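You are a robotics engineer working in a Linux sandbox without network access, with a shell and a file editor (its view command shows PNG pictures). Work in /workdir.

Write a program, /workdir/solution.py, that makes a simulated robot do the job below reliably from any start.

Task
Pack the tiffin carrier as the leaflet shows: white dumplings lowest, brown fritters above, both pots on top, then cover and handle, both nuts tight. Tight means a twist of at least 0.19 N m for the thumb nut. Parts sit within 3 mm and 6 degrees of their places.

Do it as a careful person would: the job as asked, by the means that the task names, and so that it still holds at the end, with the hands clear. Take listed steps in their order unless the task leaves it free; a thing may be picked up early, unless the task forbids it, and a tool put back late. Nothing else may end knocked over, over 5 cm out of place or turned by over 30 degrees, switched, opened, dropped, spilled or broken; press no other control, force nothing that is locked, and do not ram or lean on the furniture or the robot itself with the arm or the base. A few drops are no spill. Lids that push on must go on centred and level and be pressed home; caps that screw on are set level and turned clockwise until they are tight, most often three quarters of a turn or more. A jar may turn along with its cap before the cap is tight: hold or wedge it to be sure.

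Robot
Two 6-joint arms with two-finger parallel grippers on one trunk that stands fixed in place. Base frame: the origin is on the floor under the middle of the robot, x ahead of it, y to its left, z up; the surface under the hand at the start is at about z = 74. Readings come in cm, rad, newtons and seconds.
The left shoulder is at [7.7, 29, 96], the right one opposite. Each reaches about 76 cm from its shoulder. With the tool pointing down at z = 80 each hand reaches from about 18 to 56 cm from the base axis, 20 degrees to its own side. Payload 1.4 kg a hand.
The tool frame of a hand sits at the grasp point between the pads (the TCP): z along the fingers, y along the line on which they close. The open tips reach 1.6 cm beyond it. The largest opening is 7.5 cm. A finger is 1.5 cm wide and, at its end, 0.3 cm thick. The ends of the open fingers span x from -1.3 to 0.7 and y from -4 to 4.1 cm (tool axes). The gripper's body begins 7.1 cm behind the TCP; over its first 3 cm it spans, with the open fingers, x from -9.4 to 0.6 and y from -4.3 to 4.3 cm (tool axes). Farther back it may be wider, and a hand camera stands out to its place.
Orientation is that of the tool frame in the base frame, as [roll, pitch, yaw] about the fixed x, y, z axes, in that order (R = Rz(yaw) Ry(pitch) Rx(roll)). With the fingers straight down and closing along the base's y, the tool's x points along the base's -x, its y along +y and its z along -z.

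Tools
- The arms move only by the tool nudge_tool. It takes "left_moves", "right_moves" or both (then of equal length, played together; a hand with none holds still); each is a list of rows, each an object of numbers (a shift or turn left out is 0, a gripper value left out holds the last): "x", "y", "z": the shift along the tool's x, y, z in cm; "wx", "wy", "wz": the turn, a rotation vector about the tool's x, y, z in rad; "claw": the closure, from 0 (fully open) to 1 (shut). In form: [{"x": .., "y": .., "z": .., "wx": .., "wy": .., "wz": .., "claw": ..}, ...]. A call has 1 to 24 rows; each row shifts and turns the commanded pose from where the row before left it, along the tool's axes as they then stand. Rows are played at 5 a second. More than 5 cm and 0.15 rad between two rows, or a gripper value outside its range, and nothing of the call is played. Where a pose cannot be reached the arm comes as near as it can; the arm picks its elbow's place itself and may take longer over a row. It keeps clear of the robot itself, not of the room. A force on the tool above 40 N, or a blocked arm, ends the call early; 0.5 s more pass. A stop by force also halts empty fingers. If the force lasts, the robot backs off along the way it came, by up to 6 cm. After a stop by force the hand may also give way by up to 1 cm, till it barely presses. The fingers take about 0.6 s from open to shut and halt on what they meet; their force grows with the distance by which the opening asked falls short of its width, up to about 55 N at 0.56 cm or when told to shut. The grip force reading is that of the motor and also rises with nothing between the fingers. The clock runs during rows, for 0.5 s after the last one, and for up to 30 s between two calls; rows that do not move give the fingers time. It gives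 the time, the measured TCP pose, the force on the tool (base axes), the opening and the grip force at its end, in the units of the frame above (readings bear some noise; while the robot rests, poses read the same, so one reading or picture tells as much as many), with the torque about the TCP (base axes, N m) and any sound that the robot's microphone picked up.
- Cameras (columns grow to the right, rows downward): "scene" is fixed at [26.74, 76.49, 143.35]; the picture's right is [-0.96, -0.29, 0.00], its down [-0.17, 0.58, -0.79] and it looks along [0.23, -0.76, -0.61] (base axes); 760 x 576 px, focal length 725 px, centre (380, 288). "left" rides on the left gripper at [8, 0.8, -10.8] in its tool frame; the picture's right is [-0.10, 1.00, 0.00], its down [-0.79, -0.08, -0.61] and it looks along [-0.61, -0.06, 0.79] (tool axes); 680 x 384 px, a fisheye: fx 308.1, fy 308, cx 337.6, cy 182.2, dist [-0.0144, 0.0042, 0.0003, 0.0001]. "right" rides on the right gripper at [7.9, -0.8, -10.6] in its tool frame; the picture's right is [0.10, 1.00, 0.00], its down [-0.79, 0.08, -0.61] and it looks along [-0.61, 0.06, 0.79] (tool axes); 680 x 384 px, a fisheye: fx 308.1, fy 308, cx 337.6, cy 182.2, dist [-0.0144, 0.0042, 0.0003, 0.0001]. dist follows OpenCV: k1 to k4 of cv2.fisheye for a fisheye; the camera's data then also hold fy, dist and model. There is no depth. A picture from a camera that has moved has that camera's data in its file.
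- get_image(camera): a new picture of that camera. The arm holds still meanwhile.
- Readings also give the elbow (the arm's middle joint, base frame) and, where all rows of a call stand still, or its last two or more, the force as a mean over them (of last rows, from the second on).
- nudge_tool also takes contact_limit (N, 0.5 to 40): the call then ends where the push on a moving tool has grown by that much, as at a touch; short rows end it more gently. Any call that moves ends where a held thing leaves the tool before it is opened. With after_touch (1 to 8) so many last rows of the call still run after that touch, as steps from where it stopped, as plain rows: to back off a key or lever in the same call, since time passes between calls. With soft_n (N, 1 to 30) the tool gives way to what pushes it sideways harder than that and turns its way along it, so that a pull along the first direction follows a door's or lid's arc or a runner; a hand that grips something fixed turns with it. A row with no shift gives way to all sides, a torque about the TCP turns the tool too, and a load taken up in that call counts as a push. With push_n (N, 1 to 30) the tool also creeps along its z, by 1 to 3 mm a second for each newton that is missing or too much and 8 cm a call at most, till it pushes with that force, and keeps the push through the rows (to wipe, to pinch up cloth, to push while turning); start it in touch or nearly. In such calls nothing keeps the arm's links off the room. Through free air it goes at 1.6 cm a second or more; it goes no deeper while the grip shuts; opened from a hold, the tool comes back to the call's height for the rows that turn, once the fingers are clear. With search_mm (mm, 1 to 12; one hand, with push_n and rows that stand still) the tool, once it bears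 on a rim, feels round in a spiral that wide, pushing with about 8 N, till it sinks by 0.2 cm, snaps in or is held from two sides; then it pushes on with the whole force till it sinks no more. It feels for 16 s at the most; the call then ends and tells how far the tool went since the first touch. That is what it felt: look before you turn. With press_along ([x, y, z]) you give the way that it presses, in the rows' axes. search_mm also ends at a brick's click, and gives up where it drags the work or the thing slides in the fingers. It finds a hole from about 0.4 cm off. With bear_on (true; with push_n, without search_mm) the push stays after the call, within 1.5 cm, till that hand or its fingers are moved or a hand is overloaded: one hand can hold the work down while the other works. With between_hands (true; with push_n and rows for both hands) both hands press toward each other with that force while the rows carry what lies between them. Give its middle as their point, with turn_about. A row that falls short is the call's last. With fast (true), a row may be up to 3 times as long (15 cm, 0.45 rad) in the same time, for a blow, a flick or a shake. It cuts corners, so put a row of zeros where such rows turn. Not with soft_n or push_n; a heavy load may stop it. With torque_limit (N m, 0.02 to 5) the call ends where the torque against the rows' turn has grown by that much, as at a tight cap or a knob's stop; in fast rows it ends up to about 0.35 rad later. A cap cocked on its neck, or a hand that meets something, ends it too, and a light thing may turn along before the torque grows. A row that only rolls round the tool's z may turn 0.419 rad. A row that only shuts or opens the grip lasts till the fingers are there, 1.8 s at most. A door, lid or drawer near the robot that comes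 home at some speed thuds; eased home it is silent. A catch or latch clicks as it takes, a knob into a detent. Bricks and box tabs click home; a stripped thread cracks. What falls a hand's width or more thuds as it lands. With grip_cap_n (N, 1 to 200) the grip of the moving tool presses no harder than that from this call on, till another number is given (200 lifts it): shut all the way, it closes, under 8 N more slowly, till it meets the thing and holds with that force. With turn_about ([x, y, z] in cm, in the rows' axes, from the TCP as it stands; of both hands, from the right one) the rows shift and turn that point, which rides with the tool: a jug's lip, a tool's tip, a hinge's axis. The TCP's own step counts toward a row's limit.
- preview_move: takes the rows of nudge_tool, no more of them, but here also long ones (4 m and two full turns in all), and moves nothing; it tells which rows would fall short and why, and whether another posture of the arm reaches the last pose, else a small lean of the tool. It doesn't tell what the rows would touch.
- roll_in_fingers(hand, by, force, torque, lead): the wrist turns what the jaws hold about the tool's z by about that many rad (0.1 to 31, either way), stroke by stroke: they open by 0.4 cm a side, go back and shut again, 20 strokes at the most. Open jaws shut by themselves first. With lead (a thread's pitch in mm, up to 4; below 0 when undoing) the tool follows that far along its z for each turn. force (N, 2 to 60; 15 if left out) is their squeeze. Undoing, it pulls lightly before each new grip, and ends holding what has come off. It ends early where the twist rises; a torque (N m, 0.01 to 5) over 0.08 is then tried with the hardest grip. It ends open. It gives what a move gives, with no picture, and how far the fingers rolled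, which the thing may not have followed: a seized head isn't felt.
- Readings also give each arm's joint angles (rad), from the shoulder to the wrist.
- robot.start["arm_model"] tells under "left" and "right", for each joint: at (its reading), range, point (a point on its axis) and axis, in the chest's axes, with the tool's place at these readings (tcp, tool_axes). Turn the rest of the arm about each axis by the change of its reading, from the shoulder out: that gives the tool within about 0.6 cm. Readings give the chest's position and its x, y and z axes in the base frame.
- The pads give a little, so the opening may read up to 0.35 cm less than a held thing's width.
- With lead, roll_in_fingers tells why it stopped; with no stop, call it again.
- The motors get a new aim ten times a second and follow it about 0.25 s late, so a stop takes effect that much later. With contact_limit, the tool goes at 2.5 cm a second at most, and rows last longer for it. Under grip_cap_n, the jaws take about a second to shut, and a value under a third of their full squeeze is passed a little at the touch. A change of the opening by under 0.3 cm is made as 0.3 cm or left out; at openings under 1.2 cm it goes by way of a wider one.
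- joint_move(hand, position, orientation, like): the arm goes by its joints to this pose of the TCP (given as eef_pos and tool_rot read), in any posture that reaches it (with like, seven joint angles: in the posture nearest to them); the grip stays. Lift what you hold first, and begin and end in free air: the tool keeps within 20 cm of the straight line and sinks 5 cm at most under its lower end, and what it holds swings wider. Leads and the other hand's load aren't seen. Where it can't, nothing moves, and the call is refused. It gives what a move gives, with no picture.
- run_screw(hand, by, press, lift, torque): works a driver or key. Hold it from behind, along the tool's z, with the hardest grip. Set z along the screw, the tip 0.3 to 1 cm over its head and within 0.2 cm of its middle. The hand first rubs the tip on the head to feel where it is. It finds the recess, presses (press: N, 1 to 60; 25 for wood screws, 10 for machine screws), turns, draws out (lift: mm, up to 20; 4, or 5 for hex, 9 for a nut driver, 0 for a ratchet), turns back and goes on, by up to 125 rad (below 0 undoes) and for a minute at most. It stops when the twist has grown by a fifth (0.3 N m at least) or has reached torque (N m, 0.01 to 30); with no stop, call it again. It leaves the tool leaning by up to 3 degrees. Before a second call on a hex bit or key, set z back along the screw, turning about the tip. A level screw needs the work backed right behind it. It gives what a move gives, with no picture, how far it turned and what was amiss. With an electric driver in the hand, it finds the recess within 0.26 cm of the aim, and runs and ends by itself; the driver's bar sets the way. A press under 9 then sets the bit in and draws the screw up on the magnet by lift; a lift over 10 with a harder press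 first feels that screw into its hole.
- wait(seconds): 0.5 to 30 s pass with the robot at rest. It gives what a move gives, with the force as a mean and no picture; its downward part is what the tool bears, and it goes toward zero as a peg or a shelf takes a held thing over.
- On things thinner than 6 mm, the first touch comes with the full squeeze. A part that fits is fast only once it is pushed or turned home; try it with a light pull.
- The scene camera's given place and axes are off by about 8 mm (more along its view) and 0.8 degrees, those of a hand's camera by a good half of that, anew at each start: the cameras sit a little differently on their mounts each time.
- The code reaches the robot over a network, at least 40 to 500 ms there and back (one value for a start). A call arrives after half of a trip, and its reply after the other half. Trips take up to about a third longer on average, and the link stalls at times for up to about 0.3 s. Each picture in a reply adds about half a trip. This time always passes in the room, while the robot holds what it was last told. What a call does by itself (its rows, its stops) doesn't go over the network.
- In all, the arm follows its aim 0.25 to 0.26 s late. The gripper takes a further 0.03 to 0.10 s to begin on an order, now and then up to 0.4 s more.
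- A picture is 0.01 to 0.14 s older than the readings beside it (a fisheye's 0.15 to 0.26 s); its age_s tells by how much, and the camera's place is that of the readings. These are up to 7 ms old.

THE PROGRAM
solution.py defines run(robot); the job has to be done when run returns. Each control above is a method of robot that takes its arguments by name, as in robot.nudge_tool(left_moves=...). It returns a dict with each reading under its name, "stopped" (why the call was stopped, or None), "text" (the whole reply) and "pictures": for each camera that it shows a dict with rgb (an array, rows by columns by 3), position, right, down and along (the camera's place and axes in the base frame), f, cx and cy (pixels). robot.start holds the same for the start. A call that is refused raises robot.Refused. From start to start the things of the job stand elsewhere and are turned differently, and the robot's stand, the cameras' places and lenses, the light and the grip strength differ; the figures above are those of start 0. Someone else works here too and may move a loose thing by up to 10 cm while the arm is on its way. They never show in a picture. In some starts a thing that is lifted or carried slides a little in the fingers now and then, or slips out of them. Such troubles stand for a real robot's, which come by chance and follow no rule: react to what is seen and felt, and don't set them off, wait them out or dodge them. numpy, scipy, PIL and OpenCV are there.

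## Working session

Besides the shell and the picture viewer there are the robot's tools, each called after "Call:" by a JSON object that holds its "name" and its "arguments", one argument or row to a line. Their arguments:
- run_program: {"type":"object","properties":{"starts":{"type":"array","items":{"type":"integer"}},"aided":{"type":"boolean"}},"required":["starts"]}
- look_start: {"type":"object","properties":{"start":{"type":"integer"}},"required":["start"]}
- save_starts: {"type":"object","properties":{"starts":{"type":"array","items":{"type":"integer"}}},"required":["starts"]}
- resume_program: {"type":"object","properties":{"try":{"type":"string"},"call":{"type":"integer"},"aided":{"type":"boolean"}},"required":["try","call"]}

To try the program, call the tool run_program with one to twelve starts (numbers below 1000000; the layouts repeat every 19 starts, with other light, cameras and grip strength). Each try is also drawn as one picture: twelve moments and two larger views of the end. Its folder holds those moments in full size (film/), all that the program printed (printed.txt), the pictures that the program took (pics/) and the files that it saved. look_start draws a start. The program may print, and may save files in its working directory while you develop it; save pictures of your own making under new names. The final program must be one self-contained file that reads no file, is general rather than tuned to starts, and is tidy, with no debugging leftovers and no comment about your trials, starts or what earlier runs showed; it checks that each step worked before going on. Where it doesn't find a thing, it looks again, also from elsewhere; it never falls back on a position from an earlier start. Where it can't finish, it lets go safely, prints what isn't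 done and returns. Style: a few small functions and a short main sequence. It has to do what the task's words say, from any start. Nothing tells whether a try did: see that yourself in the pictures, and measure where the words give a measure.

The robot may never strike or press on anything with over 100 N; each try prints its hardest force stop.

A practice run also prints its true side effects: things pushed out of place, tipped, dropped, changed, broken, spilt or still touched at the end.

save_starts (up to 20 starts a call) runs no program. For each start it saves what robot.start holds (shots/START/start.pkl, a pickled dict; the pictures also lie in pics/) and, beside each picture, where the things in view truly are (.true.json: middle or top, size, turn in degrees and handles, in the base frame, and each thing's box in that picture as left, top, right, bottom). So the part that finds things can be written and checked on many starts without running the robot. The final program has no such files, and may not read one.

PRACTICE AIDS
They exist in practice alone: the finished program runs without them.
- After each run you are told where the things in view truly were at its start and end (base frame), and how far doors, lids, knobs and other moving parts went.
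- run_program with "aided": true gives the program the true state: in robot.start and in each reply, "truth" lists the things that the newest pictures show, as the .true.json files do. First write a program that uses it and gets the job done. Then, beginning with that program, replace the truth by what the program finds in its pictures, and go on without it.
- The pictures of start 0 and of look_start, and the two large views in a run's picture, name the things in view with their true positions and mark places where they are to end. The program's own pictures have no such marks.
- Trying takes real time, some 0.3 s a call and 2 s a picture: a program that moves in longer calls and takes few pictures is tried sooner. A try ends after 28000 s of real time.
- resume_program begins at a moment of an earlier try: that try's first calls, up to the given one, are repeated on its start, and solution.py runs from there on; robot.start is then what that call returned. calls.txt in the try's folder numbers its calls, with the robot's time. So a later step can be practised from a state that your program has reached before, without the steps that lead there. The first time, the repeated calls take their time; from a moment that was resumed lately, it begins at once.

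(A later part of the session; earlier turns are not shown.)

```bash
cd /workdir; cat src/d_arm.py src/f_find.py src/m_main.py src/z_exp.py
```

```text
# ---------------------------------------------------------------- moving an arm

class Trouble(Exception):
    """A step did not work; it may be tried again."""


def between(A, B, share):
    return A @ step(twist(inv(A) @ B) * share)


class Arm:
    """An arm that is moved by the true pose of its grasp point."""

    def __init__(self, robot, side):
        self.robot, self.side, self.chain = robot, side, Chain(robot.start, side)
        self.swing = self.chain.at[0]
        self.take(robot.start)
        self.aimed, self.balks = self.q, []     # its command, and places where it fell short

    def take(self, reply):
        angles = np.array(reply[self.side + "_joint angles"])[Chain.JOINTS]
        q = self.chain.ik(read_pose(reply, self.side), angles)
        self.q = angles if q is None else q
        self.swing = np.clip(self.swing, self.q[0] - Chain.PLAY, self.q[0] + Chain.PLAY)
        self.width, self.reply = reply[self.side + "_gripper_width"], reply

    @property
    def bent(self):
        return np.r_[self.swing, (self.q + self.chain.sag(self.q))[1:]]

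    @property
    def T(self):
        return self.chain.hand(self.bent)

    @property
    def lag(self):
        """How far the motors trail their command, by friction or by what the hand touches."""
        return self.aimed + self.chain.droop(self.q) - self.q

    def heading(self, p):
        return bearing(p - self.chain.base)

    def at(self, p, lean, turn=0, roll=0):
        return pose(p, aim(self.heading(p) + turn, lean, roll))

    def motors(self, T, near=None):
        """The motor angles for a pose, which is drawn in if it lies just beyond the arm's reach."""
        for back in (0, 0.4, 0.8, 1.4, 2, 3, 4.5):
            q = self.chain.motors(moved(T, -back * toward(self.heading(T[:3, 3]))), near)
            if q is not None:
                return q
        raise Trouble(f"the {self.side} arm does not reach {T[:3, 3].round(1)}")

    def send(self, rows, **options):
        reply = self.robot.nudge_tool(**{self.side + "_moves": rows}, **options)
        self.take(reply)
        if reply["stopped"]:
            self.aimed = self.q
            raise Trouble(reply["stopped"])
        if "out of reach" in reply["text"]:
            self.aimed = self.q - self.chain.droop(self.q)
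            self.balks.append(self.T[:3, 3])
            self.anchor()
            raise Trouble(f"the {self.side} arm fell short")

    def play(self, angles, pace, **options):
        """Commands motor angles one after the other, with straight rows between them."""
        command, rows = self.chain.fk(self.aimed), []
        for A, B in zip([self.aimed] + angles, angles):
            A, B = self.chain.fk(A), self.chain.fk(B)
            way = twist(inv(A) @ B)
            n = int(max(norm(way[:3]) / pace, norm(way[3:]) / 0.14)) + 1
            for k in range(1, n + 1):
                row = twist(inv(command) @ between(A, B, k / n))
                row = np.r_[row[:3].round(2), row[3:].round(4)]
                command = command @ step(row)
                rows.append(dict(zip(("x", "y", "z", "wx", "wy", "wz"), row.tolist())))
        self.aimed = angles[-1]
        for k in range(0, len(rows), 24):
            self.send(rows[k:k + 24], **options)

    def go(self, T, pace=4.5):
        """Swings to a pose by the joints, eased in and out."""
        q = self.motors(T)
        fine = np.linspace(self.aimed, q - self.chain.droop(q), 13)
        poses = [self.chain.fk(q) for q in fine]
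        steps = np.array([twist(inv(A) @ B) for A, B in zip(poses, poses[1:])])
        way = np.r_[0, np.cumsum(np.maximum(norm(steps[:, :3]) / pace, norm(steps[:, 3:]) / 0.135) + 1e-6)]
        shares = np.linspace(0, 1, int(1.35 * way[-1]) + 4)[1:]
        shares = way[-1] * (0.4 * shares + 0.3 * (1 - np.cos(np.pi * shares)))
        self.play(list(np.array([np.interp(shares, way, q) for q in fine.T]).T), 4.8)

    def anchor(self):
        """Gives the command once more as a whole pose, since rows only add to it and their errors pile up."""
        T = self.chain.fk(self.aimed)
        with suppress(self.robot.Refused):
            self.take(self.robot.joint_move(hand=self.side, position=T[:3, 3].tolist(),
                                            orientation=Rotation.from_matrix(T[:3, :3]).as_euler("xyz").tolist(),
                                            like=np.insert(self.aimed, 2, 0).tolist()))

    def line(self, *stops, lag=0, pace=1.5, **options):
        """Moves through poses in straight lines, with the command ahead by a lag."""
        offset = self.q - self.bent + self.chain.sag(self.bent)
        angles = [self.motors(T, self.q) + offset for T in stops]
        self.play([q - self.chain.droop(q) + lag for q in angles], pace, **options)

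    def settle(self, T, within=0.08, tries=5, play=0.15):
        """Works off what friction leaves between the hand and T; the height may be off by some play."""
        for _ in range(tries):
            goal = moved(T, UP * np.clip(self.T[2, 3] - T[2, 3], -play, play))
            miss = twist(inv(self.T) @ goal)
            if max(norm(miss[:3]), 8 * norm(miss[3:])) < within:
                break
            self.line(goal, lag=np.clip(self.lag, -0.025, 0.025))

    def bear(self, mass, centre=np.zeros(3)):
        """Takes up a load, or gives it off, where the hand is."""
        change, self.chain.mass, self.chain.centre = abs(mass - self.chain.mass), mass, centre
        if change > 0.03:
            self.play([self.q - self.chain.droop(self.q)], 0.8)

    def push(self, force):
        """The lag with which the hand presses straight down on its load."""
        return self.chain.droop(self.q, force / 9.81)

    def open(self, width):
        self.send([{"claw": float(np.clip(1 - width / 7.5, 0, 1))}])

    def shut(self, force):
        self.send([{"claw": 1.0}], grip_cap_n=force)

    def rest(self):
        for _ in range(4):
            before = self.q
            self.take(self.robot.wait(seconds=0.5))
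            if abs(self.q - before).max() < 0.002:
                break

    def look(self):
        self.rest()
        picture = self.robot.get_image(camera=self.side)["pictures"][self.side]
        return View(picture, self.chain, self.bent, self.width)


# ---------------------------------------------------------------- finding the things

def from_above(views, z, feature, glare=1.0):
    """A feature of the pictures, mapped onto a level. Near and steep views count most."""
    points = np.dstack([GRID, np.full(GRID.shape[:2], z, np.float32)])
    total, weights = 0, 1e-4
    for view in [view for view in views if view.T[2, 2] < -0.4]:
        pixel, sight = view.pixel(points).astype(np.float32), (view.T[:3, 3] - points).astype(np.float32)
        rgb, shown = cv2.remap(view.rgb, pixel, None, cv2.INTER_LINEAR), cv2.remap(view.mask, pixel, None, cv2.INTER_NEAREST)
        weight = shown * (30 * sight[..., 2] / (sight ** 2).sum(-1)) ** 4 * np.where(rgb[..., 1] > 245, glare, 1)
        total, weights = total + weight[..., None] * feature(np.log(rgb / view.chain.white + 0.03)), weights + weight
    return np.float32(total / weights[..., None])


def grain(logs):
    """How clear an edge is at each place, as a vector at twice the angle of its normal."""
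    dx, dy = (cv2.Sobel(logs, -1, *order) for order in ((0, 1), (1, 0)))
    xx, yy, xy = (cv2.GaussianBlur(p.sum(-1), (0, 0), 0.8) for p in (dx * dx, dy * dy, dx * dy))
    return np.dstack([xx - yy, 2 * xy]) / (xx + yy + 0.3)[..., None]


def by_edges(views, kind, level):
    """How well a thing's level edges match at each place, and at which yaw."""
    z = 0.45 if kind is HANDLE else kind.height
    o = kind.outline(np.array([0, 1, 99.0]))
    o = o[(abs(o[:, 2] - z) < 0.3) & (abs(o[:, 5]) < 0.1) & (norm(o[:, :2]) > 3)]
    field, scores = from_above(views, level + z, grain), []
    yaws = np.arange(0, 180, 6 if kind is HANDLE else 30)
    for yaw in yaws:
        cells = tuple((o[:, :3] @ yawed(yaw)[:2].T / CELL + 40.5).astype(int).T)
        angle, kernel = 2 * np.radians(bearing(o[:, 3:6].T) + yaw + 90), np.zeros((81, 81, 2), np.float32)
        np.add.at(kernel, cells, np.c_[np.cos(angle), np.sin(angle)] / len(o))
        scores.append(sum(cv2.filter2D(field[..., k], -1, cv2.GaussianBlur(kernel[..., k], (0, 0), 1)) for k in (0, 1)))
    return np.max(scores, 0), yaws[np.argmax(scores, 0)]


def coloured(views, z, low, high, glare=0.03):
    """How much of each place has a colour within bounds of log(red/green) and log(green/blue)."""
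    def likeness(logs):
        colour = -np.diff(logs)
        return np.clip(0.5 + np.minimum(colour - low, high - colour).min(-1, keepdims=True) / 0.06, 0, 1)
    return from_above(views, z, likeness, glare)[..., 0]


def by_colour(views, kind, level):
    """How much each place looks like a spot of a thing's colour and size."""
    z, low, high = kind.spot
    away = norm(np.dstack(np.mgrid[-16:17, -16:17])) * CELL / kind.radius
    spot, rim = away < 0.9, (away > 1.2) & (away < 1.6)
    likeness = coloured(views, level + z, low, high, 1 if kind is DUMPLING else 0.03)
    score = cv2.filter2D(likeness, -1, spot / spot.sum() - rim / rim.sum())
    return score, 0 * score


def floor_map(views):
    """The height of the table, its two boards and the tray at each place."""
    floor, table = np.full(GRID.shape[:2], TABLE), coloured(views, TRAY, (-0.3, -0.02), (-0.1, 0.2))
    offsets, yaws = np.dstack(np.mgrid[-90:91, -90:91]) * CELL, np.arange(-18, 19, 1.5)

    def inside(points, yaw, half):
        return np.clip((half - abs(points @ yawed(yaw)[:2, :2])).min(-1) / CELL + 0.5, 0, 1)

    for count, top, half, colour in ((2, BOARD, (15, 14.3), [(0.1, -0.03), (0.34, 0.2)]),
                                     (1, TRAY, (6.5, 13), [(-0.5, 0.25), (-0.12, 0.9)])):
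        field = coloured(views, top, *colour) - table
        score = np.array([cv2.filter2D(field, -1, inside(offsets, yaw, half)) for yaw in yaws])
        for _ in range(count):
            k, *cell = best(-score)
            points = GRID - GRID[tuple(cell)]
            floor[inside(points, yaws[k], half) > 0.5] = BOARD
            floor[inside(points, yaws[k], np.array(half) - 0.7) > 0.5] = top
            score[:, norm(points) < 35] = -np.inf
    return floor


def nearest(views, point, count=5):
    """The views that show a point best."""
    def worth(view):
        sight = view.T[:3, 3] - point
        around = view.pixel(point + ring(1.5, 0, n=8)[:, :3])
        return sample(view.mask, around[None]).mean() * np.sqrt(max(unit(sight)[2], 0)) / norm(sight)
    views = sorted(views, key=worth, reverse=True)[:count]
    return [view for view in views if worth(view) >= 0.55 * worth(views[0])]


def size_up(kind, guess, views):
    """The pose of a thing that lies near a guess in any attitude, and the share of its outline that fits."""
    middle = pose(kind.height / 2 * UP)
    centre = (guess @ middle)[:3, 3]
    views = nearest(views, centre)
    spread = [0.7, 0.7, 0.7] + [0.1 if kind.soft else 3 if kind.lugged else 12] * 2 + [5 if kind.lugged else 0.1]
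    T, share = search(kind.outline, guess, views, spread, tries=5)
    for lean in kind.leans:
        for heading in range(0, 360, 45 if lean < 180 else 120) if share < 0.8 or kind is NUT else ():
            start = pose(centre, rot(np.radians(lean) * toward(heading)) @ guess[:3, :3]) @ inv(middle)
            T, share = max((T, share), search(kind.outline, start, views, spread, tries=2), key=lambda f: f[1])
    return by_lugs(kind.outline, T, views, 90) if kind.radius == 7 and share > 0.3 else (T, share)


def wells_outline(kind, eye):
    return past(np.concatenate([ring(RINGS[kind], 1, well[:2], 20) for well in WELLS[kind]]),
                eye, 6.9, 0, 4.55, True)


def sightings(views, kind, count, level=BOARD):
    """Things that the views show at the likeliest places for a kind, each with its merit."""
    score, yaw = (by_colour if kind.spot else by_edges)(views, kind, level)
    for _ in range(count):
        cell = best(-score)
        if score[cell] < 0.2:
            break
        T, share = size_up(kind, pose([*GRID[cell], level], yawed(yaw[cell])), views)
        print('   seen',kind.name,GRID[cell],round(score[cell],2),T[:3,3],round(tilt(T)),round(share,2))  #D
        if share > (0.5 if kind in WELLS else 0.58):
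            kinds = [kind] if kind not in WELLS else WELLS
            sort = max(kinds, key=lambda k: k not in WELLS or support(lambda eye: wells_outline(k, eye), T,
                                                                       nearest(views, T[:3, 3])))
            yield share + score[cell] * (1 if kind.spot else 0.5), Thing(sort, T)
        score[norm(GRID - GRID[cell]) < 1.4 * kind.radius] = 0


def take_stock(scene, views):
    """Finds all things that are not yet packed."""
    scene.things = [t for t in scene.things if t.holder or t is scene.carrier]
    seen = []
    for kinds in (FOUR, TWO), (COVER,), (HANDLE,), (DUMPLING,), (FRITTER,), (POT,), (NUT,):
        wanted = sum(scene.missing(kind) for kind in kinds)
        if wanted:
            seen += sightings(views, kinds[0], wanted + 2)
    for _, new in sorted(seen, key=lambda found: -found[0]):
        rivals = [t for t in scene.things if t.kind.lugged == new.kind.lugged]
        if scene.missing(new.kind) and all(norm(t.middle - new.middle) > 1.4 * min(t.kind.radius, new.kind.radius)
                                           for t in rivals):
            scene.things.append(new)


def vacant(tier, well, views):
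    """Whether the far side of a well's floor shows, which a thing in it would hide."""
    def arc(eye):
        away = bearing(well - eye)
        return ring(RINGS[tier.kind] - 0.25, well[2], well[:2], 20, (away - 45, away + 45))
    return support(arc, fit(arc, tier.T, views, [0.08, 0.08, 0.05, 0.01, 0.01, 0.01], (3, 2))[0], views) > 0.5


def contents(tier, kind, views):
    """The things of a kind that lie in a tier, the clearest first."""
    def outline(eye):
        o = kind.outline(eye)
        return o[in_sight(o[:, :3] + place, eye + place, 7, 0, 4.7, True)]

    spread, found, kept = [0.5, 0.5, 0.1] + [5 if kind is POT else 0.1] * 2 + [0.1], [], []
    empty = [well for well in WELLS[tier.kind] if vacant(tier, well, views)]
    for spot in np.dstack(np.mgrid[-4.8:5:1.2, -4.8:5:1.2]).reshape(-1, 2):
        place = np.r_[spot, WELLS[tier.kind][0, 2]]
        for reaches in (10, 6, 3), (5, 3, 2, 2):
            T = fit(outline, tier.T @ pose(place), views, spread, reaches)[0]
            place[:2] = apply(inv(tier.T), T[:3, 3])[:2]
        if norm(place[:2]) < 7.1 - kind.radius and all(norm(place - well) > 1.9 for well in empty):
            found.append((support(outline, T, views), Thing(kind, T)))
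    for merit, thing in sorted(found, key=lambda f: -f[0]):
        if merit > 0.4 and all(norm(thing.middle - other.middle) > 1.8 * kind.radius for other in kept):
            print('   inside',apply(inv(tier.T),thing.T[:3,3]),round(tilt(inv(tier.T)@thing.T),1),round(merit,2),len(empty),'empty')  #D
            kept.append(thing)
    return kept


def find_carrier(scene, views):
    """Finds the carrier again by the topmost part on it."""
    carrier, top = scene.carrier, scene.stack()[-1]
    seen = [thing.T for _, thing in sightings(views, top.kind, 4, top.T[2, 3])]
    T = min((T for T in seen if abs(T[2, 3] - top.T[2, 3]) < 0.8), key=lambda T: norm(T[:3, 3] - top.T[:3, 3]), default=None)
    if T is not None and norm(T[:3, 3] - top.T[:3, 3]) < 12.5:
        turn = wrap(bearing(T[:3, 0]) - bearing(carrier.T[:3, 0]), 180)
        carrier.put(pose([*T[:2, 3], TABLE], yawed(turn) @ carrier.T[:3, :3]))


# ---------------------------------------------------------------- the job

STEPS = [("finding the parts", survey),
         ("the lowest tier", stack, FOUR, 0.8), ("the dumplings", fill, DUMPLING),
         ("the middle tier", stack, FOUR, 5.4), ("the fritters", fill, FRITTER),
         ("the top tier", stack, TWO, 10.0), ("the pots", fill, POT),
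         ("the cover", stack, COVER, 14.65), ("the handle", stack, HANDLE, 15.37), ("the nuts", fasten)]


def free_hands(scene):
    """Sets down what the hands hold, and lifts them clear."""
    for arm in sorted(scene.arms, key=lambda arm: bool(scene.held(arm))):
        arm.rest()
        part = scene.held(arm)
        if part and gripped(arm, part.kind) and depth_on_rods(scene, part) < 0.8:
            with suppress(Trouble):
                arm.line(moved(arm.T, np.clip(96 - arm.T[2, 3], 0, 2) * UP))
            put_away(scene, part)
            continue
        if part:
            part.put(part.T)
        arm.bear(0)
        arm.open(min(arm.width + 1.2, 7.5))
        with suppress(Trouble):
            arm.line(moved(arm.T, np.clip(99 - arm.T[2, 3], 0, 4.5) * UP))


def recover(scene, attempt):
    """Frees the hands and looks for everything anew, each time from somewhat different places."""
    free_hands(scene)
    scene.aside = (0, 0, 4, -4)[attempt % 4] if scene.carrier else (0, 5, -5)[attempt % 3]
    if scene.carrier:
        views = tour(scene, OVERVIEW)
        find_carrier(scene, views)
        take_stock(scene, views)


def persist(scene, name, action, *details):
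    """Tries a step until it has worked; tells whether it has."""
    for attempt in range(8):
        try:
            if attempt:
                recover(scene, attempt)
            action(scene, *details)
            return True
        except scene.troubles as trouble:
            print(f"Trouble with {name}: {trouble}.")
    return False


def withdraw(scene):
    free_hands(scene)
    for arm in scene.arms:
        park(scene, arm)


def run(robot):
    scene, steps = Scene(robot), list(STEPS)
    while steps and persist(scene, *steps[0]):
        checkpoint(scene, len(STEPS) - len(steps) + 1)  #D
        steps.pop(0)
    persist(scene, "taking the hands away", withdraw)
    print("Not done: " + ", ".join(step[0] for step in steps) + "." if steps else "The carrier is packed.")


import pickle, sys, os, time, traceback
np.set_printoptions(precision=2,suppress=True,linewidth=200)
RESUME=None; PROBE=None; LAST=99
class Spy:
    def __init__(s,robot,n=0): s.r=robot; s.start=robot.start; s.Refused=robot.Refused; s.n=n; s.cmd={}; s.prev=robot.start; s.tr=open('trace.txt','w'); s.last=[]; s.t=0
    def __getattr__(s,k):
        def f(**kw):
            try: r=getattr(s.r,k)(**kw)
            except s.Refused as e: s.n+=1; print('   REFUSED',s.n,k,str(e)[:200]); raise
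            s.n+=1; s.last=r.get('truth') or []; s.t=r.get('t',s.t)
            if k=='nudge_tool':
                for side in ('left','right'):
                    if side+'_moves' in kw:
                        C=s.cmd.get(side); C=read_pose(s.prev if 'left_eef_pos' in s.prev else r,side) if C is None else C
                        for w in kw[side+'_moves']: C=C@step(np.array([w.get(a,0.) for a in('x','y','z','wx','wy','wz')]))
                        if r.get('stopped'): C=read_pose(r,side)
                        s.cmd[side]=C; P=read_pose(r,side)
                        print(s.n,r['t'],'/'.join(sys._getframe(i).f_code.co_name for i in (2,3,4)),side[0],len(kw[side+'_moves']),P[:3,3],'lag',P[:3,3]-C[:3,3],np.degrees(rotvec(P[:3,:3]@C[:3,:3].T)).round(1),'F',r[side+'_wrist_force'],'M',r[side+'_ft_torque'],'w',r[side+'_gripper_width'],r[side+'_finger_force'],file=s.tr,flush=True)
            if k=='joint_move':
                side=kw['hand']; C=pose(kw['position'],Rotation.from_euler('xyz',kw['orientation']).as_matrix()); s.cmd[side]=C; P=read_pose(r,side)
                print(s.n,r['t'],'anchor',side[0],P[:3,3],'lag',P[:3,3]-C[:3,3],np.degrees(rotvec(P[:3,:3]@C[:3,:3].T)).round(1),file=s.tr,flush=True)
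            if 'left_eef_pos' in r: s.prev=r
            for l in r.get('text','').split('\n'):
                if l and not l.startswith(('t:','left_','right_','chest','right joints','left joints')) and k!='get_image': print('   TEXT',s.n,l[:260])
            return r
        return f
_look=Arm.look
def look(A):
    v=_look(A); tag=sys._getframe(1).f_code.co_name; R=A.robot
    with open('views.pkl','ab') as f: pickle.dump(dict(n=R.n,side=A.side,bent=v.bent,opening=v.opening,chain=dict(A.chain.__dict__),tag=tag,truth=R.last,things=[(t.kind.name,t.T) for t in SC[0].things]),f)
    if tag!='tour': print('snap',R.n,R.t,tag,A.side[0],A.T[:3,3].round(1),A.width,*[f"{t['name'][:4]}{t['name'][-2:]}{t['centre']}y{t['yaw']:.0f}t{t['tilt']}".replace(' ','') for t in R.last if norm(np.array(t['centre'])-A.T[:3,3])<11 and not (tag in('study_rods','turn_nut') and t['name'][:4] in('rice','unni','chut'))])
    return v
Arm.look=look; SC=[]
KINDS={k.name:k for k in (CARRIER,FOUR,TWO,COVER,HANDLE,DUMPLING,FRITTER,POT,NUT)}
def dump(scene):
    T=scene.things; code=lambda h: None if h is None else h.side if isinstance(h,Arm) else T.index(h)
    return dict(things=[(t.kind.name,t.local,code(t.holder)) for t in T],floor=scene.floor,leaflet=scene.leaflet,
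                arms=[dict(side=A.side,aimed=A.aimed,swing=A.swing,q=A.q,width=A.width,chain=dict(A.chain.__dict__)) for A in scene.arms])
def load(D,robot):
    sc=_Scene.__new__(_Scene); arms=[]
    for d in D['arms']:
        A=Arm.__new__(Arm); A.__dict__.update(d); A.chain=Chain.__new__(Chain); A.chain.__dict__.update(d['chain']); A.robot=robot; A.balks=[]; arms.append(A)
    sc.arms=sc.left,sc.right=tuple(arms); sc.floor,sc.leaflet,sc.aside,sc.troubles=D['floor'],D['leaflet'],0,(Trouble,robot.Refused)
    sc.things=[Thing(KINDS[n],T) for n,T,h in D['things']]
    for t,(n,T,h) in zip(sc.things,D['things']): t.holder=None if h is None else getattr(sc,h) if isinstance(h,str) else sc.things[h]
    sc.carrier=[t for t in sc.things if t.kind is CARRIER][0]; return sc
def checkpoint(scene,k):
    R=scene.left.robot; R.wait(seconds=.5); k+=DONE[0]
    pickle.dump(dump(scene)|dict(n=R.n,k=k),open(f'ck{k}.pkl','wb')); print(f'==== step {k} done, call {R.n} t {R.t} cpu {time.process_time():.0f} wall {time.time()-T0:.0f}')
    if k==1: print('things',[(t.kind.name[:5],t.T[:3,3].round(1).tolist(),round(tilt(t.T))) for t in scene.things])
_Scene=Scene; _run=run; DONE=[0]; _persist=persist
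def persist(scene,name,action,*d):
    def act(*a):
        try: action(*a)
        except Trouble as e: print('   from','/'.join(f.name for f in traceback.extract_tb(e.__traceback__)[1:]),'call',scene.left.robot.n); raise
    return _persist(scene,name,act,*d)
def run(robot):
    global Scene,T0
    so=sys.stdout; sys.stdout=open('out.txt','w',buffering=1); T0=time.time()
    try:
        if RESUME:
            D=pickle.load(open('/workdir/runs/'+RESUME,'rb')); spy=Spy(robot,D['n']); sc=load(D,spy); DONE[0]=D['k']
            for A in sc.arms: A.take(robot.start); spy.cmd[A.side]=A.chain.fk(A.aimed)
        else: spy=Spy(robot); sc=_Scene(spy)
        STEPS[:]=STEPS[DONE[0]:LAST]+([('probe',PROBE)] if PROBE else [])
        SC.append(sc); Scene=lambda r:sc; _run(spy)
    except Exception: traceback.print_exc(file=sys.stdout)
    sys.stdout.close(); sys.stdout=so
    L=open('out.txt').read().split('\n'); print(sum(l.startswith('Trouble') for l in L),'troubles;',L[-2][:150])
```

```bash
cd /workdir; cat src/i_nuts.py; cat tmp/fake.py; cat tmp/f1.txt tmp/f2.txt | head -150
```

```text
# ---------------------------------------------------------------- the nuts

TWIST = 0.3     # N m asked of the wrist for a tight nut, with a margin for the joints' friction
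JAWS = 3.7      # the opening between two strokes


def sweep(scene, arm, hand, nut, limit=1.0):
    """The widest range of headings through which hand(heading) can be turned round a nut."""
    points = scene.obstacles(nut)
    high = points[points[:, 2] > scene.carrier.T[2, 3] + LUG + 0.3]
    radial, runs = arm.heading(hand(0)[:3, 3]), [[]]
    for heading in radial + np.arange(-64, 65, 4):
        T = hand(heading)
        if strain(arm, T) < limit and min(hand_room(arm, T, points) - 0.5, hand_room(arm, T, high, JAWS)) > 0.8:
            runs[-1].append(heading)
        else:
            runs.append([])
    run = max(runs, key=len) or [radial]
    return run[0], run[-1]


def start_nut(scene, nut, x):
    """Slides a held nut onto the tip of the rod at x."""
    arm, carrier = nut.holder, scene.carrier

    def hand(height):
        grip = inv(nut.local)
        return pose(apply(carrier.T, [x, 0, TIPS + height]), yawed(heading - bearing(grip[:3, 2]))) @ grip

    def height():
        print('   nut at',(apply(inv(carrier.T), nut.T[:3, 3])-[x,0,TIPS]).round(2),'lag',np.degrees(arm.lag).round(1))  #D
        return nut.T[2, 3] - carrier.T[2, 3] - TIPS

    tip = carrier.T @ pose([x, 0, TIPS])
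    heading = bearing((tip @ holding(scene, nut, tip, (0, 2))[1] @ inv(nut.local))[:3, 2])
    travel(scene, arm, moved(hand(2), -2 * toward(heading)))
    for attempt in range(4):
        arm.line(hand(1.2))
        arm.settle(hand(0.9), 0.2, 2, 0.3)
        if not sight_rods(scene, check_hold(arm, nut), (0.15, 0.4)):
            raise Trouble("the carrier is not where it was expected")
        arm.line(hand(0.4), lag=arm.lag)
        arm.settle(hand(0.25), 0.06, 6, 0.1)
        height()  #D
        arm.line(hand(-0.3), lag=arm.lag + arm.push(1), pace=0.2)
        for radius in (0.12, 0.25):
            if height() > -0.45:
                wiggle(arm, hand(-0.5), nut.T[:3, 3], radius, arm.push(1))
        if height() < -0.4:
            check_hold(arm, nut)
            if norm(nut.T[:2, 3] - apply(carrier.T, [x, 0, 0])[:2]) < 0.45 and height() < -0.3 and tilt(nut.T) < 12:
                let_go(nut)
                return nut.put(carrier.T @ pose([x, 0, TIPS - 0.6]), carrier)
    raise Trouble("the nut does not go onto its rod")


def place_nut(scene, x):
    """Puts a nut on the rod at x."""
    def place_costs(arm, part):
        cost = hand_costs(scene, arm, part, scene.carrier.T @ pose([x, 0, TIPS - 0.6]), NUT.grips, JAWS, (0, 2))
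        lean = np.degrees(np.arctan2(-NUT.grips[..., 2, 0], -NUT.grips[..., 2, 2]))
        return np.where(abs(lean - 48) < 22, cost + abs(lean - 50) / 40, np.inf)    # so that the camera sees the rod

    if not nut_at(scene, x):
        start_nut(scene, bring(scene, nearest_loose(scene, NUT), place_costs), x)


def nut_at(scene, x):
    return next((nut for nut in scene.on(scene.carrier, NUT) if nut.local[0, 3] * x > 0), None)


def twist_once(arm, axis, degrees):
    """Turns the gripped nut clockwise and lets go of it; tells whether it took the full twist."""
    grip, tight = arm.T, False
    axis[:2] -= grip[:2, 1] * (grip[:3, 1] @ (axis + UP - grip[:3, 3]))
    try:
        arm.line(*[round_about(axis, -a) @ grip for a in np.linspace(0, degrees, 9)[1:]], lag=arm.push(0.5), torque_limit=TWIST)
    except Trouble as stop:
        if "torque" not in str(stop):
            raise
        tight = True
    planes = np.array([grip[:3, 1], arm.T[:3, 1]])
    turned = wrap(bearing(grip[:3, 2]) - bearing(arm.T[:3, 2]))
    r=arm.reply; print('   stroke',arm.robot.n,axis,round(turned,1),tight,'F',r[arm.side+'_wrist_force'],'M',r[arm.side+'_ft_torque'],'g',r[arm.side+'_finger_force'],arm.width,np.degrees(arm.lag).round(1))  #D
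    if turned > 30:     # the axis lies in the fingers' middle plane, both before and after
        axis[:2] += 0.7 * np.linalg.solve(planes[:, :2], (planes * ([grip[:3, 3], arm.T[:3, 3]] - axis - UP)).sum(1))
    arm.open(JAWS)
    return turned, tight


def turn_nut(scene, nut, turns):
    """Turns a nut clockwise, stroke by stroke, till it is tight. Returns the degrees turned, at most so many turns."""
    carrier = scene.carrier
    axis = np.r_[nut.T[:2, 3], carrier.T[2, 3] + LUG]

    def hand(heading, lean):
        return pose(axis, yawed(heading)) @ pose([0.2, 0, 0]) @ round_grip(0.7, lean)

    options = [(arm, lean, *sweep(scene, arm, lambda heading: hand(heading, lean), nut, 0.7))
               for arm in scene.arms for lean in range(40, 73, 8)]
    arm, lean, low, high = max(options, key=lambda option: option[3] - option[2])
    print('   strokes',arm.side,lean,low,high)  #D
    if high - low < 20:
        raise Trouble("the nut is out of reach")
    travel(scene, arm, moved(hand(high, lean), 3 * UP))
    arm.open(JAWS)
    T, share = search(nut_outline, nut.T, [arm.look()], [0.3, 0.3, 0.3, 0.5, 0.5, 0.1])
    print('   nut seen',T[:3,3]-axis,round(share,2))  #D
    if share > 0.45:
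        axis[:2] = T[:2, 3]
    lower(arm, hand(high, lean))
    total, stops = 0, 0
    while total < 360 * turns and stops < 2:
        if total:
            arm.line(*[hand(heading, lean) for heading in np.linspace(bearing(arm.T[:3, 2]), high, 9)[1:]])
            arm.settle(hand(high, lean), 0.25, 2, 0.1)
        arm.shut(40)
        if not gripped(arm, NUT):
            scene.things.remove(nut)
            raise Trouble("the nut is not on its rod")
        turned, tight = twist_once(arm, axis, high - low)
        total, stops = total + max(turned, 1), (stops + 1 if turned < 25 else 1) * tight
    arm.line(moved(arm.T, 3.5 * UP))
    carrier.put(moved(carrier.T, np.r_[axis[:2] - nut.T[:2, 3], 0] / 2))
    return total, stops


def fasten(scene):
    """Puts both nuts on, runs them down, and tightens them in turn till neither turns any more."""
    for x in (ROD, -ROD):
        place_nut(scene, x)
    firm = 0
    for visit in range(10):
        study_rods(scene)
        nut = nut_at(scene, ROD * (-1) ** (visit + 1))
        gap = nut.local[2, 3] - LUG
        total, tight = turn_nut(scene, nut, 5.4 if gap > 0.3 and visit == 0 else 9)
        nut.put(scene.carrier.T @ pose([nut.local[0, 3], 0, LUG + (not tight) * 0.2]), scene.carrier)
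        firm = firm + 1 if tight and total < 50 else int(bool(tight))
        print('  visit',visit,round(total),tight,firm)  #D
        if firm >= 3:
            return
    raise Trouble("the nuts do not get tight")
# planner test without physics or vision
exec(open('/workdir/tmp/dev.py').read())
import traceback
class Fake:
    class Refused(Exception): pass
    def __init__(s,st): s.start=st; s.n=0; s.rows=0
WORST=[9,'']
def fake_play(A,angles,pace,**o):
    A.robot.n+=1
    if 'torque_limit' in o:
        nut=min(SC.on(SC.carrier,NUT),key=lambda t:norm(t.T[:3,3]-A.T[:3,3])); nut.n=getattr(nut,'n',0)+1
        if nut.n>3: raise Trouble('torque')
    A.q=angles[-1]+A.chain.droop(angles[-1]); A.swing=A.q[0]; A.aimed=angles[-1]
Arm.play=fake_play; Arm.anchor=lambda A:None; Arm.rest=lambda A:None
def _open(A,w): A.width=w
def _shut(A,f):
    t=min(SC.things,key=lambda t:norm(t.cloud-A.T[:3,3]).min()+3*(t.holder is SC.carrier and t.kind is not NUT)+3*(t is SC.carrier)); A.width=t.kind.width
Arm.open=_open; Arm.shut=_shut; Arm.look=lambda A:None
Arm.settle=lambda A,T,*a,**k:A.line(T)
_push=Arm.push; Arm.push=lambda A,f:0
refit=lambda *a,**k:None
def check_hold(arm,part): pass
sight_rods=lambda *a,**k:True
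def size_up(kind,guess,views): return EX[0].T,1
EX=[0]; _examine=examine
def examine(scene,part): EX[0]=part; _examine(scene,part)
def look_in(scene,tier,kind): gaze(scene,tier)
by_lugs=lambda shape,T,views,span:search(shape,T,views,0)
def search(shape,guess,views,spread,**k):
    if shape is nut_outline: return guess,1
    return guess,float(any(t.kind.outline is shape and norm(t.T[:3,3]-guess[:3,3])<.5 for t in SC.things))
checkpoint=lambda sc,k:print('== step',k,'cpu',round(time.process_time()-T0),'calls',sc.left.robot.n)
KINDS={k.name:k for k in (CARRIER,FOUR,TWO,COVER,HANDLE,DUMPLING,FRITTER,POT,NUT)}
def ck_scene(run,k):
    global SC
    D=ck(run,k); s=int(run.split('start')[1]); SC=sc=Scene(Fake(start(s%19)))
    for A,d in zip(sc.arms,D['arms']): A.chain.__dict__.update(d['chain']); A.q,A.aimed,A.swing=d['q'],d['aimed'],d['swing']
    sc.floor,sc.leaflet=D['floor'],D['leaflet']; sc.things=[Thing(KINDS[n],T) for n,T,h in D['things']]
    for t,(n,T,h) in zip(sc.things,D['things']): t.holder=None if h is None else sc.things[h]
    sc.carrier=sc.things[0]; return sc
def fake_scene(s):
    global SC
    if s not in SURV: return ck_scene(f'043_start{s}',1)
    st=start(s); SC=sc=Scene(Fake(st))
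    if os.path.exists(f'tmp/cal/{s}.pkl'):
        E,S,P=pickle.load(open(f'/workdir/tmp/cal/{s}.pkl','rb'))
        for A in sc.arms: A.chain.errors=E[A.side]; A.chain.level=E.get('level',np.eye(4))
        sc.leaflet=P[cKDTree(P).query(P,5)[0][:,-1]<2][::3]
    th,sc.floor=pickle.load(open(f'tmp/cal/{s}_things.pkl','rb'))
    sc.things=[Thing(KINDS[n],T) for n,T in th]; sc.carrier=c=sc.things[0]
    c.put(pose([*c.T[:2,3],TABLE],yawed(wrap(bearing(c.T[:3,0])+90,180)-90)))
    return sc
if __name__=='__main__' and len(sys.argv)>1:
  for s in eval(sys.argv[1]):
    print('######## layout',s); T0=time.process_time(); sc=fake_scene(s)
    for k,(name,action,*d) in enumerate(STEPS[1:]):
        try: action(sc,*d); checkpoint(sc,name)
        except Trouble as e:
            print('TROUBLE',name,e,'/'.join(f.name for f in traceback.extract_tb(e.__traceback__)[1:])); break
######## layout 0
   seated? four-well tier [0. 0. 0. 0. 0. 0.] 0.0
  bring four-well tier [45.21 24.42 75.2 ] right 1.8 [13  5] [0.1 inf] [0.6 0.4] meet 1.9
   holes [[-8.39, -0.08, 0.13], [8.41, -0.09, 0.13]] lag [ 0.  -0.  -0.  -0.2  0.  -0.1]
   holes [[-8.4, -0.0, -0.4], [8.4, -0.0, -0.4]] lag [ 0.  -0.  -0.  -0.2  0.  -0.1]
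   holes [[-8.4, -0.0, -0.4], [8.4, -0.0, -0.4]] lag [ 0.  -0.  -0.  -0.2  0.  -0.1]
   holes [[-8.4, -0.0, -0.8], [8.4, -0.0, -0.8]] lag [ 0.  -0.  -0.  -0.2  0.  -0.1]
   holes [[-8.39, -0.09, -3.47], [8.41, -0.1, -3.47]] lag [ 0.  -0.  -0.  -0.2  0.  -0.1]
   holes [[-8.39, -0.09, -5.87], [8.41, -0.1, -5.86]] lag [ 0.  -0.  -0.  -0.2  0.  -0.1]
   holes [[-8.39, -0.09, -8.26], [8.41, -0.1, -8.26]] lag [ 0.  -0.  -0.  -0.2  0.  -0.1]
   holes [[-8.38, -0.09, -10.66], [8.42, -0.1, -10.65]] lag [ 0.  -0.  -0.  -0.2  0.  -0.1]
   holes [[-8.38, -0.09, -13.05], [8.42, -0.1, -13.05]] lag [ 0.  -0.  -0.  -0.2  0.  -0.1]
   seated? four-well tier [0. 0. 0. 0. 0. 0.] 1.0
== step the lowest tier cpu 1 calls 31
  fill [] 0
  bring dumpling [ 47.55 -19.25  74.78] right 1.3 [7 9] [0.6 inf] [0.2 0.8] meet inf
   nest 0.7 0.05
   lowered [ 0.   -0.    0.05] [ 0. -0. -0. -0.  0. -0.]
  fill [np.float64(0.0)] 1
  bring dumpling [ 50.48 -13.24  74.78] right 1.4 [8 8] [0.5 inf] [0.2 1. ] meet inf
   nest 0.9 0.05
   lowered [ 0.   -0.    0.05] [ 0. -0. -0. -0. -0.  0.]
  fill [np.float64(0.0), np.float64(0.0)] 2
  bring dumpling [47.58 -6.44 74.76] right 4.5 [2 5] [0.3 inf] [0.2 4.2] meet inf
   nest 1.8 0.8
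   lowered [ 0.  -0.   0.8] [ 0. -0. -0. -0.  0.  0.]
  fill [np.float64(0.0), np.float64(0.0), np.float64(0.0)] 3
  bring dumpling [49.7   1.89 74.76] right 2.0 [5 5] [0.2 inf] [0.2 1.7] meet inf
   nest 1.6 0.05
   lowered [ 0.   -0.    0.05] [ 0. -0. -0. -0. -0. -0.]
  fill [np.float64(0.0), np.float64(0.0), np.float64(0.0), np.float64(0.0)] 4
== step the dumplings cpu 3 calls 111
   seated? four-well tier [0. 0. 0. 0. 0. 0.] 0.0
  bring four-well tier [68.87 28.18 75.11] left inf [0 0] [0.6 inf] [inf 0.5] meet 2.1
   holes [[8.42, -0.08, 0.13], [-8.38, -0.09, 0.11]] lag [ 0.  -0.  -0.  -0.2 -0.   0.1]
   holes [[8.4, -0.0, -0.4], [-8.4, -0.0, -0.4]] lag [ 0.  -0.  -0.  -0.2 -0.   0.1]
   holes [[8.4, -0.0, -0.4], [-8.4, -0.0, -0.4]] lag [ 0.  -0.  -0.  -0.2 -0.   0.1]
   holes [[8.4, -0.0, -0.8], [-8.4, -0.0, -0.8]] lag [ 0.  -0.  -0.  -0.2 -0.   0.1]
   holes [[8.42, -0.09, -3.53], [-8.38, -0.1, -3.55]] lag [ 0.  -0.  -0.  -0.2 -0.   0.1]
   holes [[8.42, -0.09, -5.99], [-8.38, -0.1, -6.01]] lag [ 0.  -0.  -0.  -0.2 -0.   0.1]
   holes [[8.42, -0.09, -8.44], [-8.38, -0.1, -8.47]] lag [ 0.  -0.  -0.  -0.2 -0.   0.1]
   seated? four-well tier [0. 0. 0. 0. 0. 0.] 1.0
== step the middle tier cpu 4 calls 154
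  fill [] 0
  bring fritter [ 38.57 -18.44  74.73] right 1.6 [14  9] [0.4 inf] [0.1 0.8] meet inf
   nest 0.8 0.05
   lowered [ 0.   -0.    0.05] [ 0. -0. -0. -0.  0. -0.]
  fill [np.float64(0.0)] 1
  bring fritter [ 41.18 -12.83  74.76] right 1.6 [12  8] [0.3 inf] [0.2 1. ] meet inf
   nest 1.0 0.05
   lowered [ 0.   -0.    0.05] [ 0. -0. -0. -0. -0.  0.]
  fill [np.float64(0.0), np.float64(0.0)] 2
  bring fritter [41.17 -6.42 74.71] right 4.9 [5 6] [0.2 inf] [0.1 4.6] meet inf
   shift right 4.9 (np.int64(5), np.int64(1)) [ 43.  -16.   74.8] 0 0
  bring fritter [ 43.   -16.    74.85] right 4.8 [8 6] [0.3 inf] [0.1 4.6] meet inf
   shift right 4.8 (np.int64(5), np.int64(1)) [ 43.  -16.   74.8] 0 0
  bring fritter [ 43.   -16.    74.85] right 4.8 [8 6] [0.3 inf] [0.1 4.6] meet inf
   shift right 4.8 (np.int64(5), np.int64(1)) [ 43.  -16.   74.8] 0 0
  bring fritter [ 43.   -16.    74.85] right 4.8 [8 6] [0.3 inf] [0.1 4.6] meet inf
   shift right 4.8 (np.int64(5), np.int64(1)) [ 43.  -16.   74.8] 0 0
  bring fritter [ 43.   -16.    74.85] right 4.8 [8 6] [0.3 inf] [0.1 4.6] meet inf
   shift right 4.8 (np.int64(5), np.int64(1)) [ 43.  -16.   74.8] 0 0
  bring fritter [ 43.   -16.    74.85] right 4.8 [8 6] [0.3 inf] [0.1 4.6] meet inf
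   shift right 4.8 (np.int64(5), np.int64(1)) [ 43.  -16.   74.8] 0 0
  bring fritter [ 43.   -16.    74.85] right 4.8 [8 6] [0.3 inf] [0.1 4.6] meet inf
   shift right 4.8 (np.int64(5), np.int64(1)) [ 43.  -16.   74.8] 0 0
TROUBLE the fritters the fritter could not be taken fill/bring
######## layout 1
   seated? four-well tier [0. 0. 0. 0. 0. 0.] 0.0
  bring four-well tier [44.16 30.25 75.21] left inf [0 0] [0.1 inf] [0.8 0.4] meet 1.8
   travel spare -0.0 1 right [ 57.31 -20.03  93.5 ] [36.66 -2.39 92.59]
   holes [[8.39, -0.08, 0.13], [-8.41, -0.09, 0.13]] lag [ 0.  -0.  -0.  -0.2  0.   0.1]
   holes [[8.4, -0.0, -0.4], [-8.4, -0.0, -0.4]] lag [ 0.  -0.  -0.  -0.2  0.   0.1]
   holes [[8.4, -0.0, -0.4], [-8.4, -0.0, -0.4]] lag [ 0.  -0.  -0.  -0.2  0.   0.1]
   holes [[8.4, -0.0, -0.8], [-8.4, -0.0, -0.8]] lag [ 0.  -0.  -0.  -0.2  0.   0.1]
   holes [[8.39, -0.09, -3.47], [-8.41, -0.1, -3.47]] lag [ 0.  -0.  -0.  -0.2  0.   0.1]
   holes [[8.39, -0.09, -5.86], [-8.41, -0.1, -5.86]] lag [ 0.  -0.  -0.  -0.2  0.   0.1]
   holes [[8.39, -0.09, -8.26], [-8.41, -0.1, -8.26]] lag [ 0.  -0.  -0.  -0.2  0.   0.1]
   holes [[8.39, -0.09, -10.65], [-8.41, -0.1, -10.65]] lag [ 0.  -0.  -0.  -0.2  0.   0.1]
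   holes [[8.39, -0.09, -13.05], [-8.41, -0.1, -13.05]] lag [ 0.  -0.  -0.  -0.2  0.   0.1]
   seated? four-well tier [0. 0. 0. 0. 0. 0.] 1.0
== step the lowest tier cpu 2 calls 44
  fill [] 0
  bring dumpling [ 46.54 -24.76  74.78] right 1.1 [69  7] [1.5 inf] [0.1 0.7] meet inf
   nest 0.6 0.05
   lowered [-0.   -0.    0.05] [ 0. -0. -0. -0. -0.  0.]
  fill [np.float64(0.0)] 1
  bring dumpling [ 47.89 -17.33  74.79] right 1.2 [1 8] [0.7 inf] [0.2 0.8] meet inf
   nest 0.7 0.05
   lowered [-0.   -0.    0.05] [ 0. -0. -0. -0.  0. -0.]
   travel spare -0.0 2 right [ 64.22 -15.42  82.13] [ 56.2  -18.96  88.66]
  fill [np.float64(0.0), np.float64(0.0)] 2
  bring dumpling [ 48.31 -10.95  74.75] right 1.9 [9 4] [0.4 inf] [0.2 1.6] meet inf
   nest 1.5 0.05
   lowered [-0.   -0.    0.05] [ 0. -0. -0. -0. -0. -0.]
  fill [np.float64(0.0), np.float64(0.0), np.float64(0.0)] 3
  bring dumpling [48.64 -4.61 74.75] right 1.4 [5 4] [0.2 inf] [0.1 1.2] meet inf
   nest 1.1 0.05
   lowered [-0.   -0.    0.05] [ 0. -0. -0. -0.  0.  0.]
  fill [np.float64(0.0), np.float64(0.0), np.float64(0.0), np.float64(0.0)] 4
== step the dumplings cpu 5 calls 124
   seated? four-well tier [0. 0. 0. 0. 0. 0.] 0.0
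  bring four-well tier [65.48 28.63 75.04] left inf [0 0] [0.3 inf] [inf 0.4] meet 2.0
   holes [[8.39, -0.08, 0.13], [-8.41, -0.09, 0.13]] lag [ 0.  -0.  -0.  -0.2  0.   0.1]
   holes [[8.4, -0.0, -0.4], [-8.4, -0.0, -0.4]] lag [ 0.  -0.  -0.  -0.2  0.   0.1]
   holes [[8.4, -0.0, -0.4], [-8.4, -0.0, -0.4]] lag [ 0.  -0.  -0.  -0.2  0.   0.1]
   holes [[8.4, -0.0, -0.8], [-8.4, -0.0, -0.8]] lag [ 0.  -0.  -0.  -0.2  0.   0.1]
   holes [[8.39, -0.09, -3.53], [-8.41, -0.1, -3.53]] lag [ 0.  -0.  -0.  -0.2  0.   0.1]
   holes [[8.39, -0.09, -5.99], [-8.41, -0.1, -5.99]] lag [ 0.  -0.  -0.  -0.2  0.   0.1]
   holes [[8.39, -0.09, -8.45], [-8.41, -0.1, -8.45]] lag [ 0.  -0.  -0.  -0.2  0.   0.1]
   seated? four-well tier [0. 0. 0. 0. 0. 0.] 1.0
== step the middle tier cpu 6 calls 165
  fill [] 0
  bring fritter [ 41.11 -23.34  74.73] right 1.3 [11  8] [0.6 inf] [0.2 0.7] meet inf
   nest 0.6 0.05
   lowered [-0.   -0.    0.05] [ 0. -0. -0. -0. -0.  0.]
  fill [np.float64(0.0)] 1
  bring fritter [ 41.51 -16.97  74.76] right 1.3 [12  8] [0.4 inf] [0.2 0.8] meet inf
   nest 0.7 0.05
   travel spare -0.0 1 right [ 41.24 -17.44  81.17] [ 64.21 -15.42  88.17]
   lowered [-0.   -0.    0.05] [ 0. -0. -0. -0.  0. -0.]
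  fill [np.float64(0.0), np.float64(0.0)] 2
  bring fritter [ 41.92 -10.56  74.72] right 2.5 [15  5] [0.2 inf] [0.2 2.2] meet inf
   nest 2.0 0.05
   lowered [-0.   -0.    0.05] [ 0. -0. -0. -0. -0. -0.]
  fill [np.float64(0.0), np.float64(0.0), np.float64(0.0)] 3
  bring fritter [40.04 -4.93 74.73] right 1.7 [9 4] [0.1 inf] [0.1 1.5] meet inf
   nest 1.4 0.05
   lowered [-0.   -0.    0.05] [ 0. -0. -0. -0.  0.  0.]
  fill [np.float64(0.0), np.float64(0.0), np.float64(0.0), np.float64(0.0)] 4
== step the fritters cpu 9 calls 247
   seated? two-well tier [0. 0. 0. 0. 0. 0.] 0.0
  bring two-well tier [ 66.36 -52.33  75.05] right 1.6 [11  5] [inf inf] [0.4 0.4] meet inf
   holes [[-8.41, -0.08, 0.14], [8.39, -0.09, 0.13]] lag [ 0.  -0.  -0.  -0.2 -0.  -0.1]
   holes [[-8.4, -0.0, -0.4], [8.4, -0.0, -0.4]] lag [ 0.  -0.  -0.  -0.2 -0.  -0.1]
   holes [[-8.4, -0.0, -0.4], [8.4, -0.0, -0.4]] lag [ 0.  -0.  -0.  -0.2 -0.  -0.1]
   holes [[-8.4, -0.0, -0.8], [8.4, -0.0, -0.8]] lag [ 0.  -0.  -0.  -0.2 -0.  -0.1]
   holes [[-8.41, -0.08, -2.44], [8.39, -0.09, -2.46]] lag [ 0.  -0.  -0.  -0.2 -0.  -0.1]
   holes [[-8.41, -0.08, -3.83], [8.39, -0.09, -3.84]] lag [ 0.  -0.  -0.  -0.2 -0.  -0.1]
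   seated? two-well tier [0. 0. 0. 0. 0. 0.] 1.0
== step the top tier cpu 11 calls 277
  fill [] 0
  bring pot [62.56  9.81 74.96] right 2.6 [ 7 13] [0.4 inf] [0.7 1.3] meet inf
   nest 1.1 0.05
   lowered [ 0.   -0.    0.05] [ 0. -0. -0. -0. -0.  0.]
  fill [np.float64(0.01)] 1
  bring pot [70.46 12.89 74.9 ] left inf [0 0] [0.8 inf] [inf 1.4] meet inf
   shift left 2.7 (np.int64(67), np.int64(14)) [52.   7.  75.2] 0 0
  bring pot [52.    7.   75.25] right 1.8 [13 13] [0.2 inf] [0.3 1.4] meet inf
   nest 1.2 0.05
```

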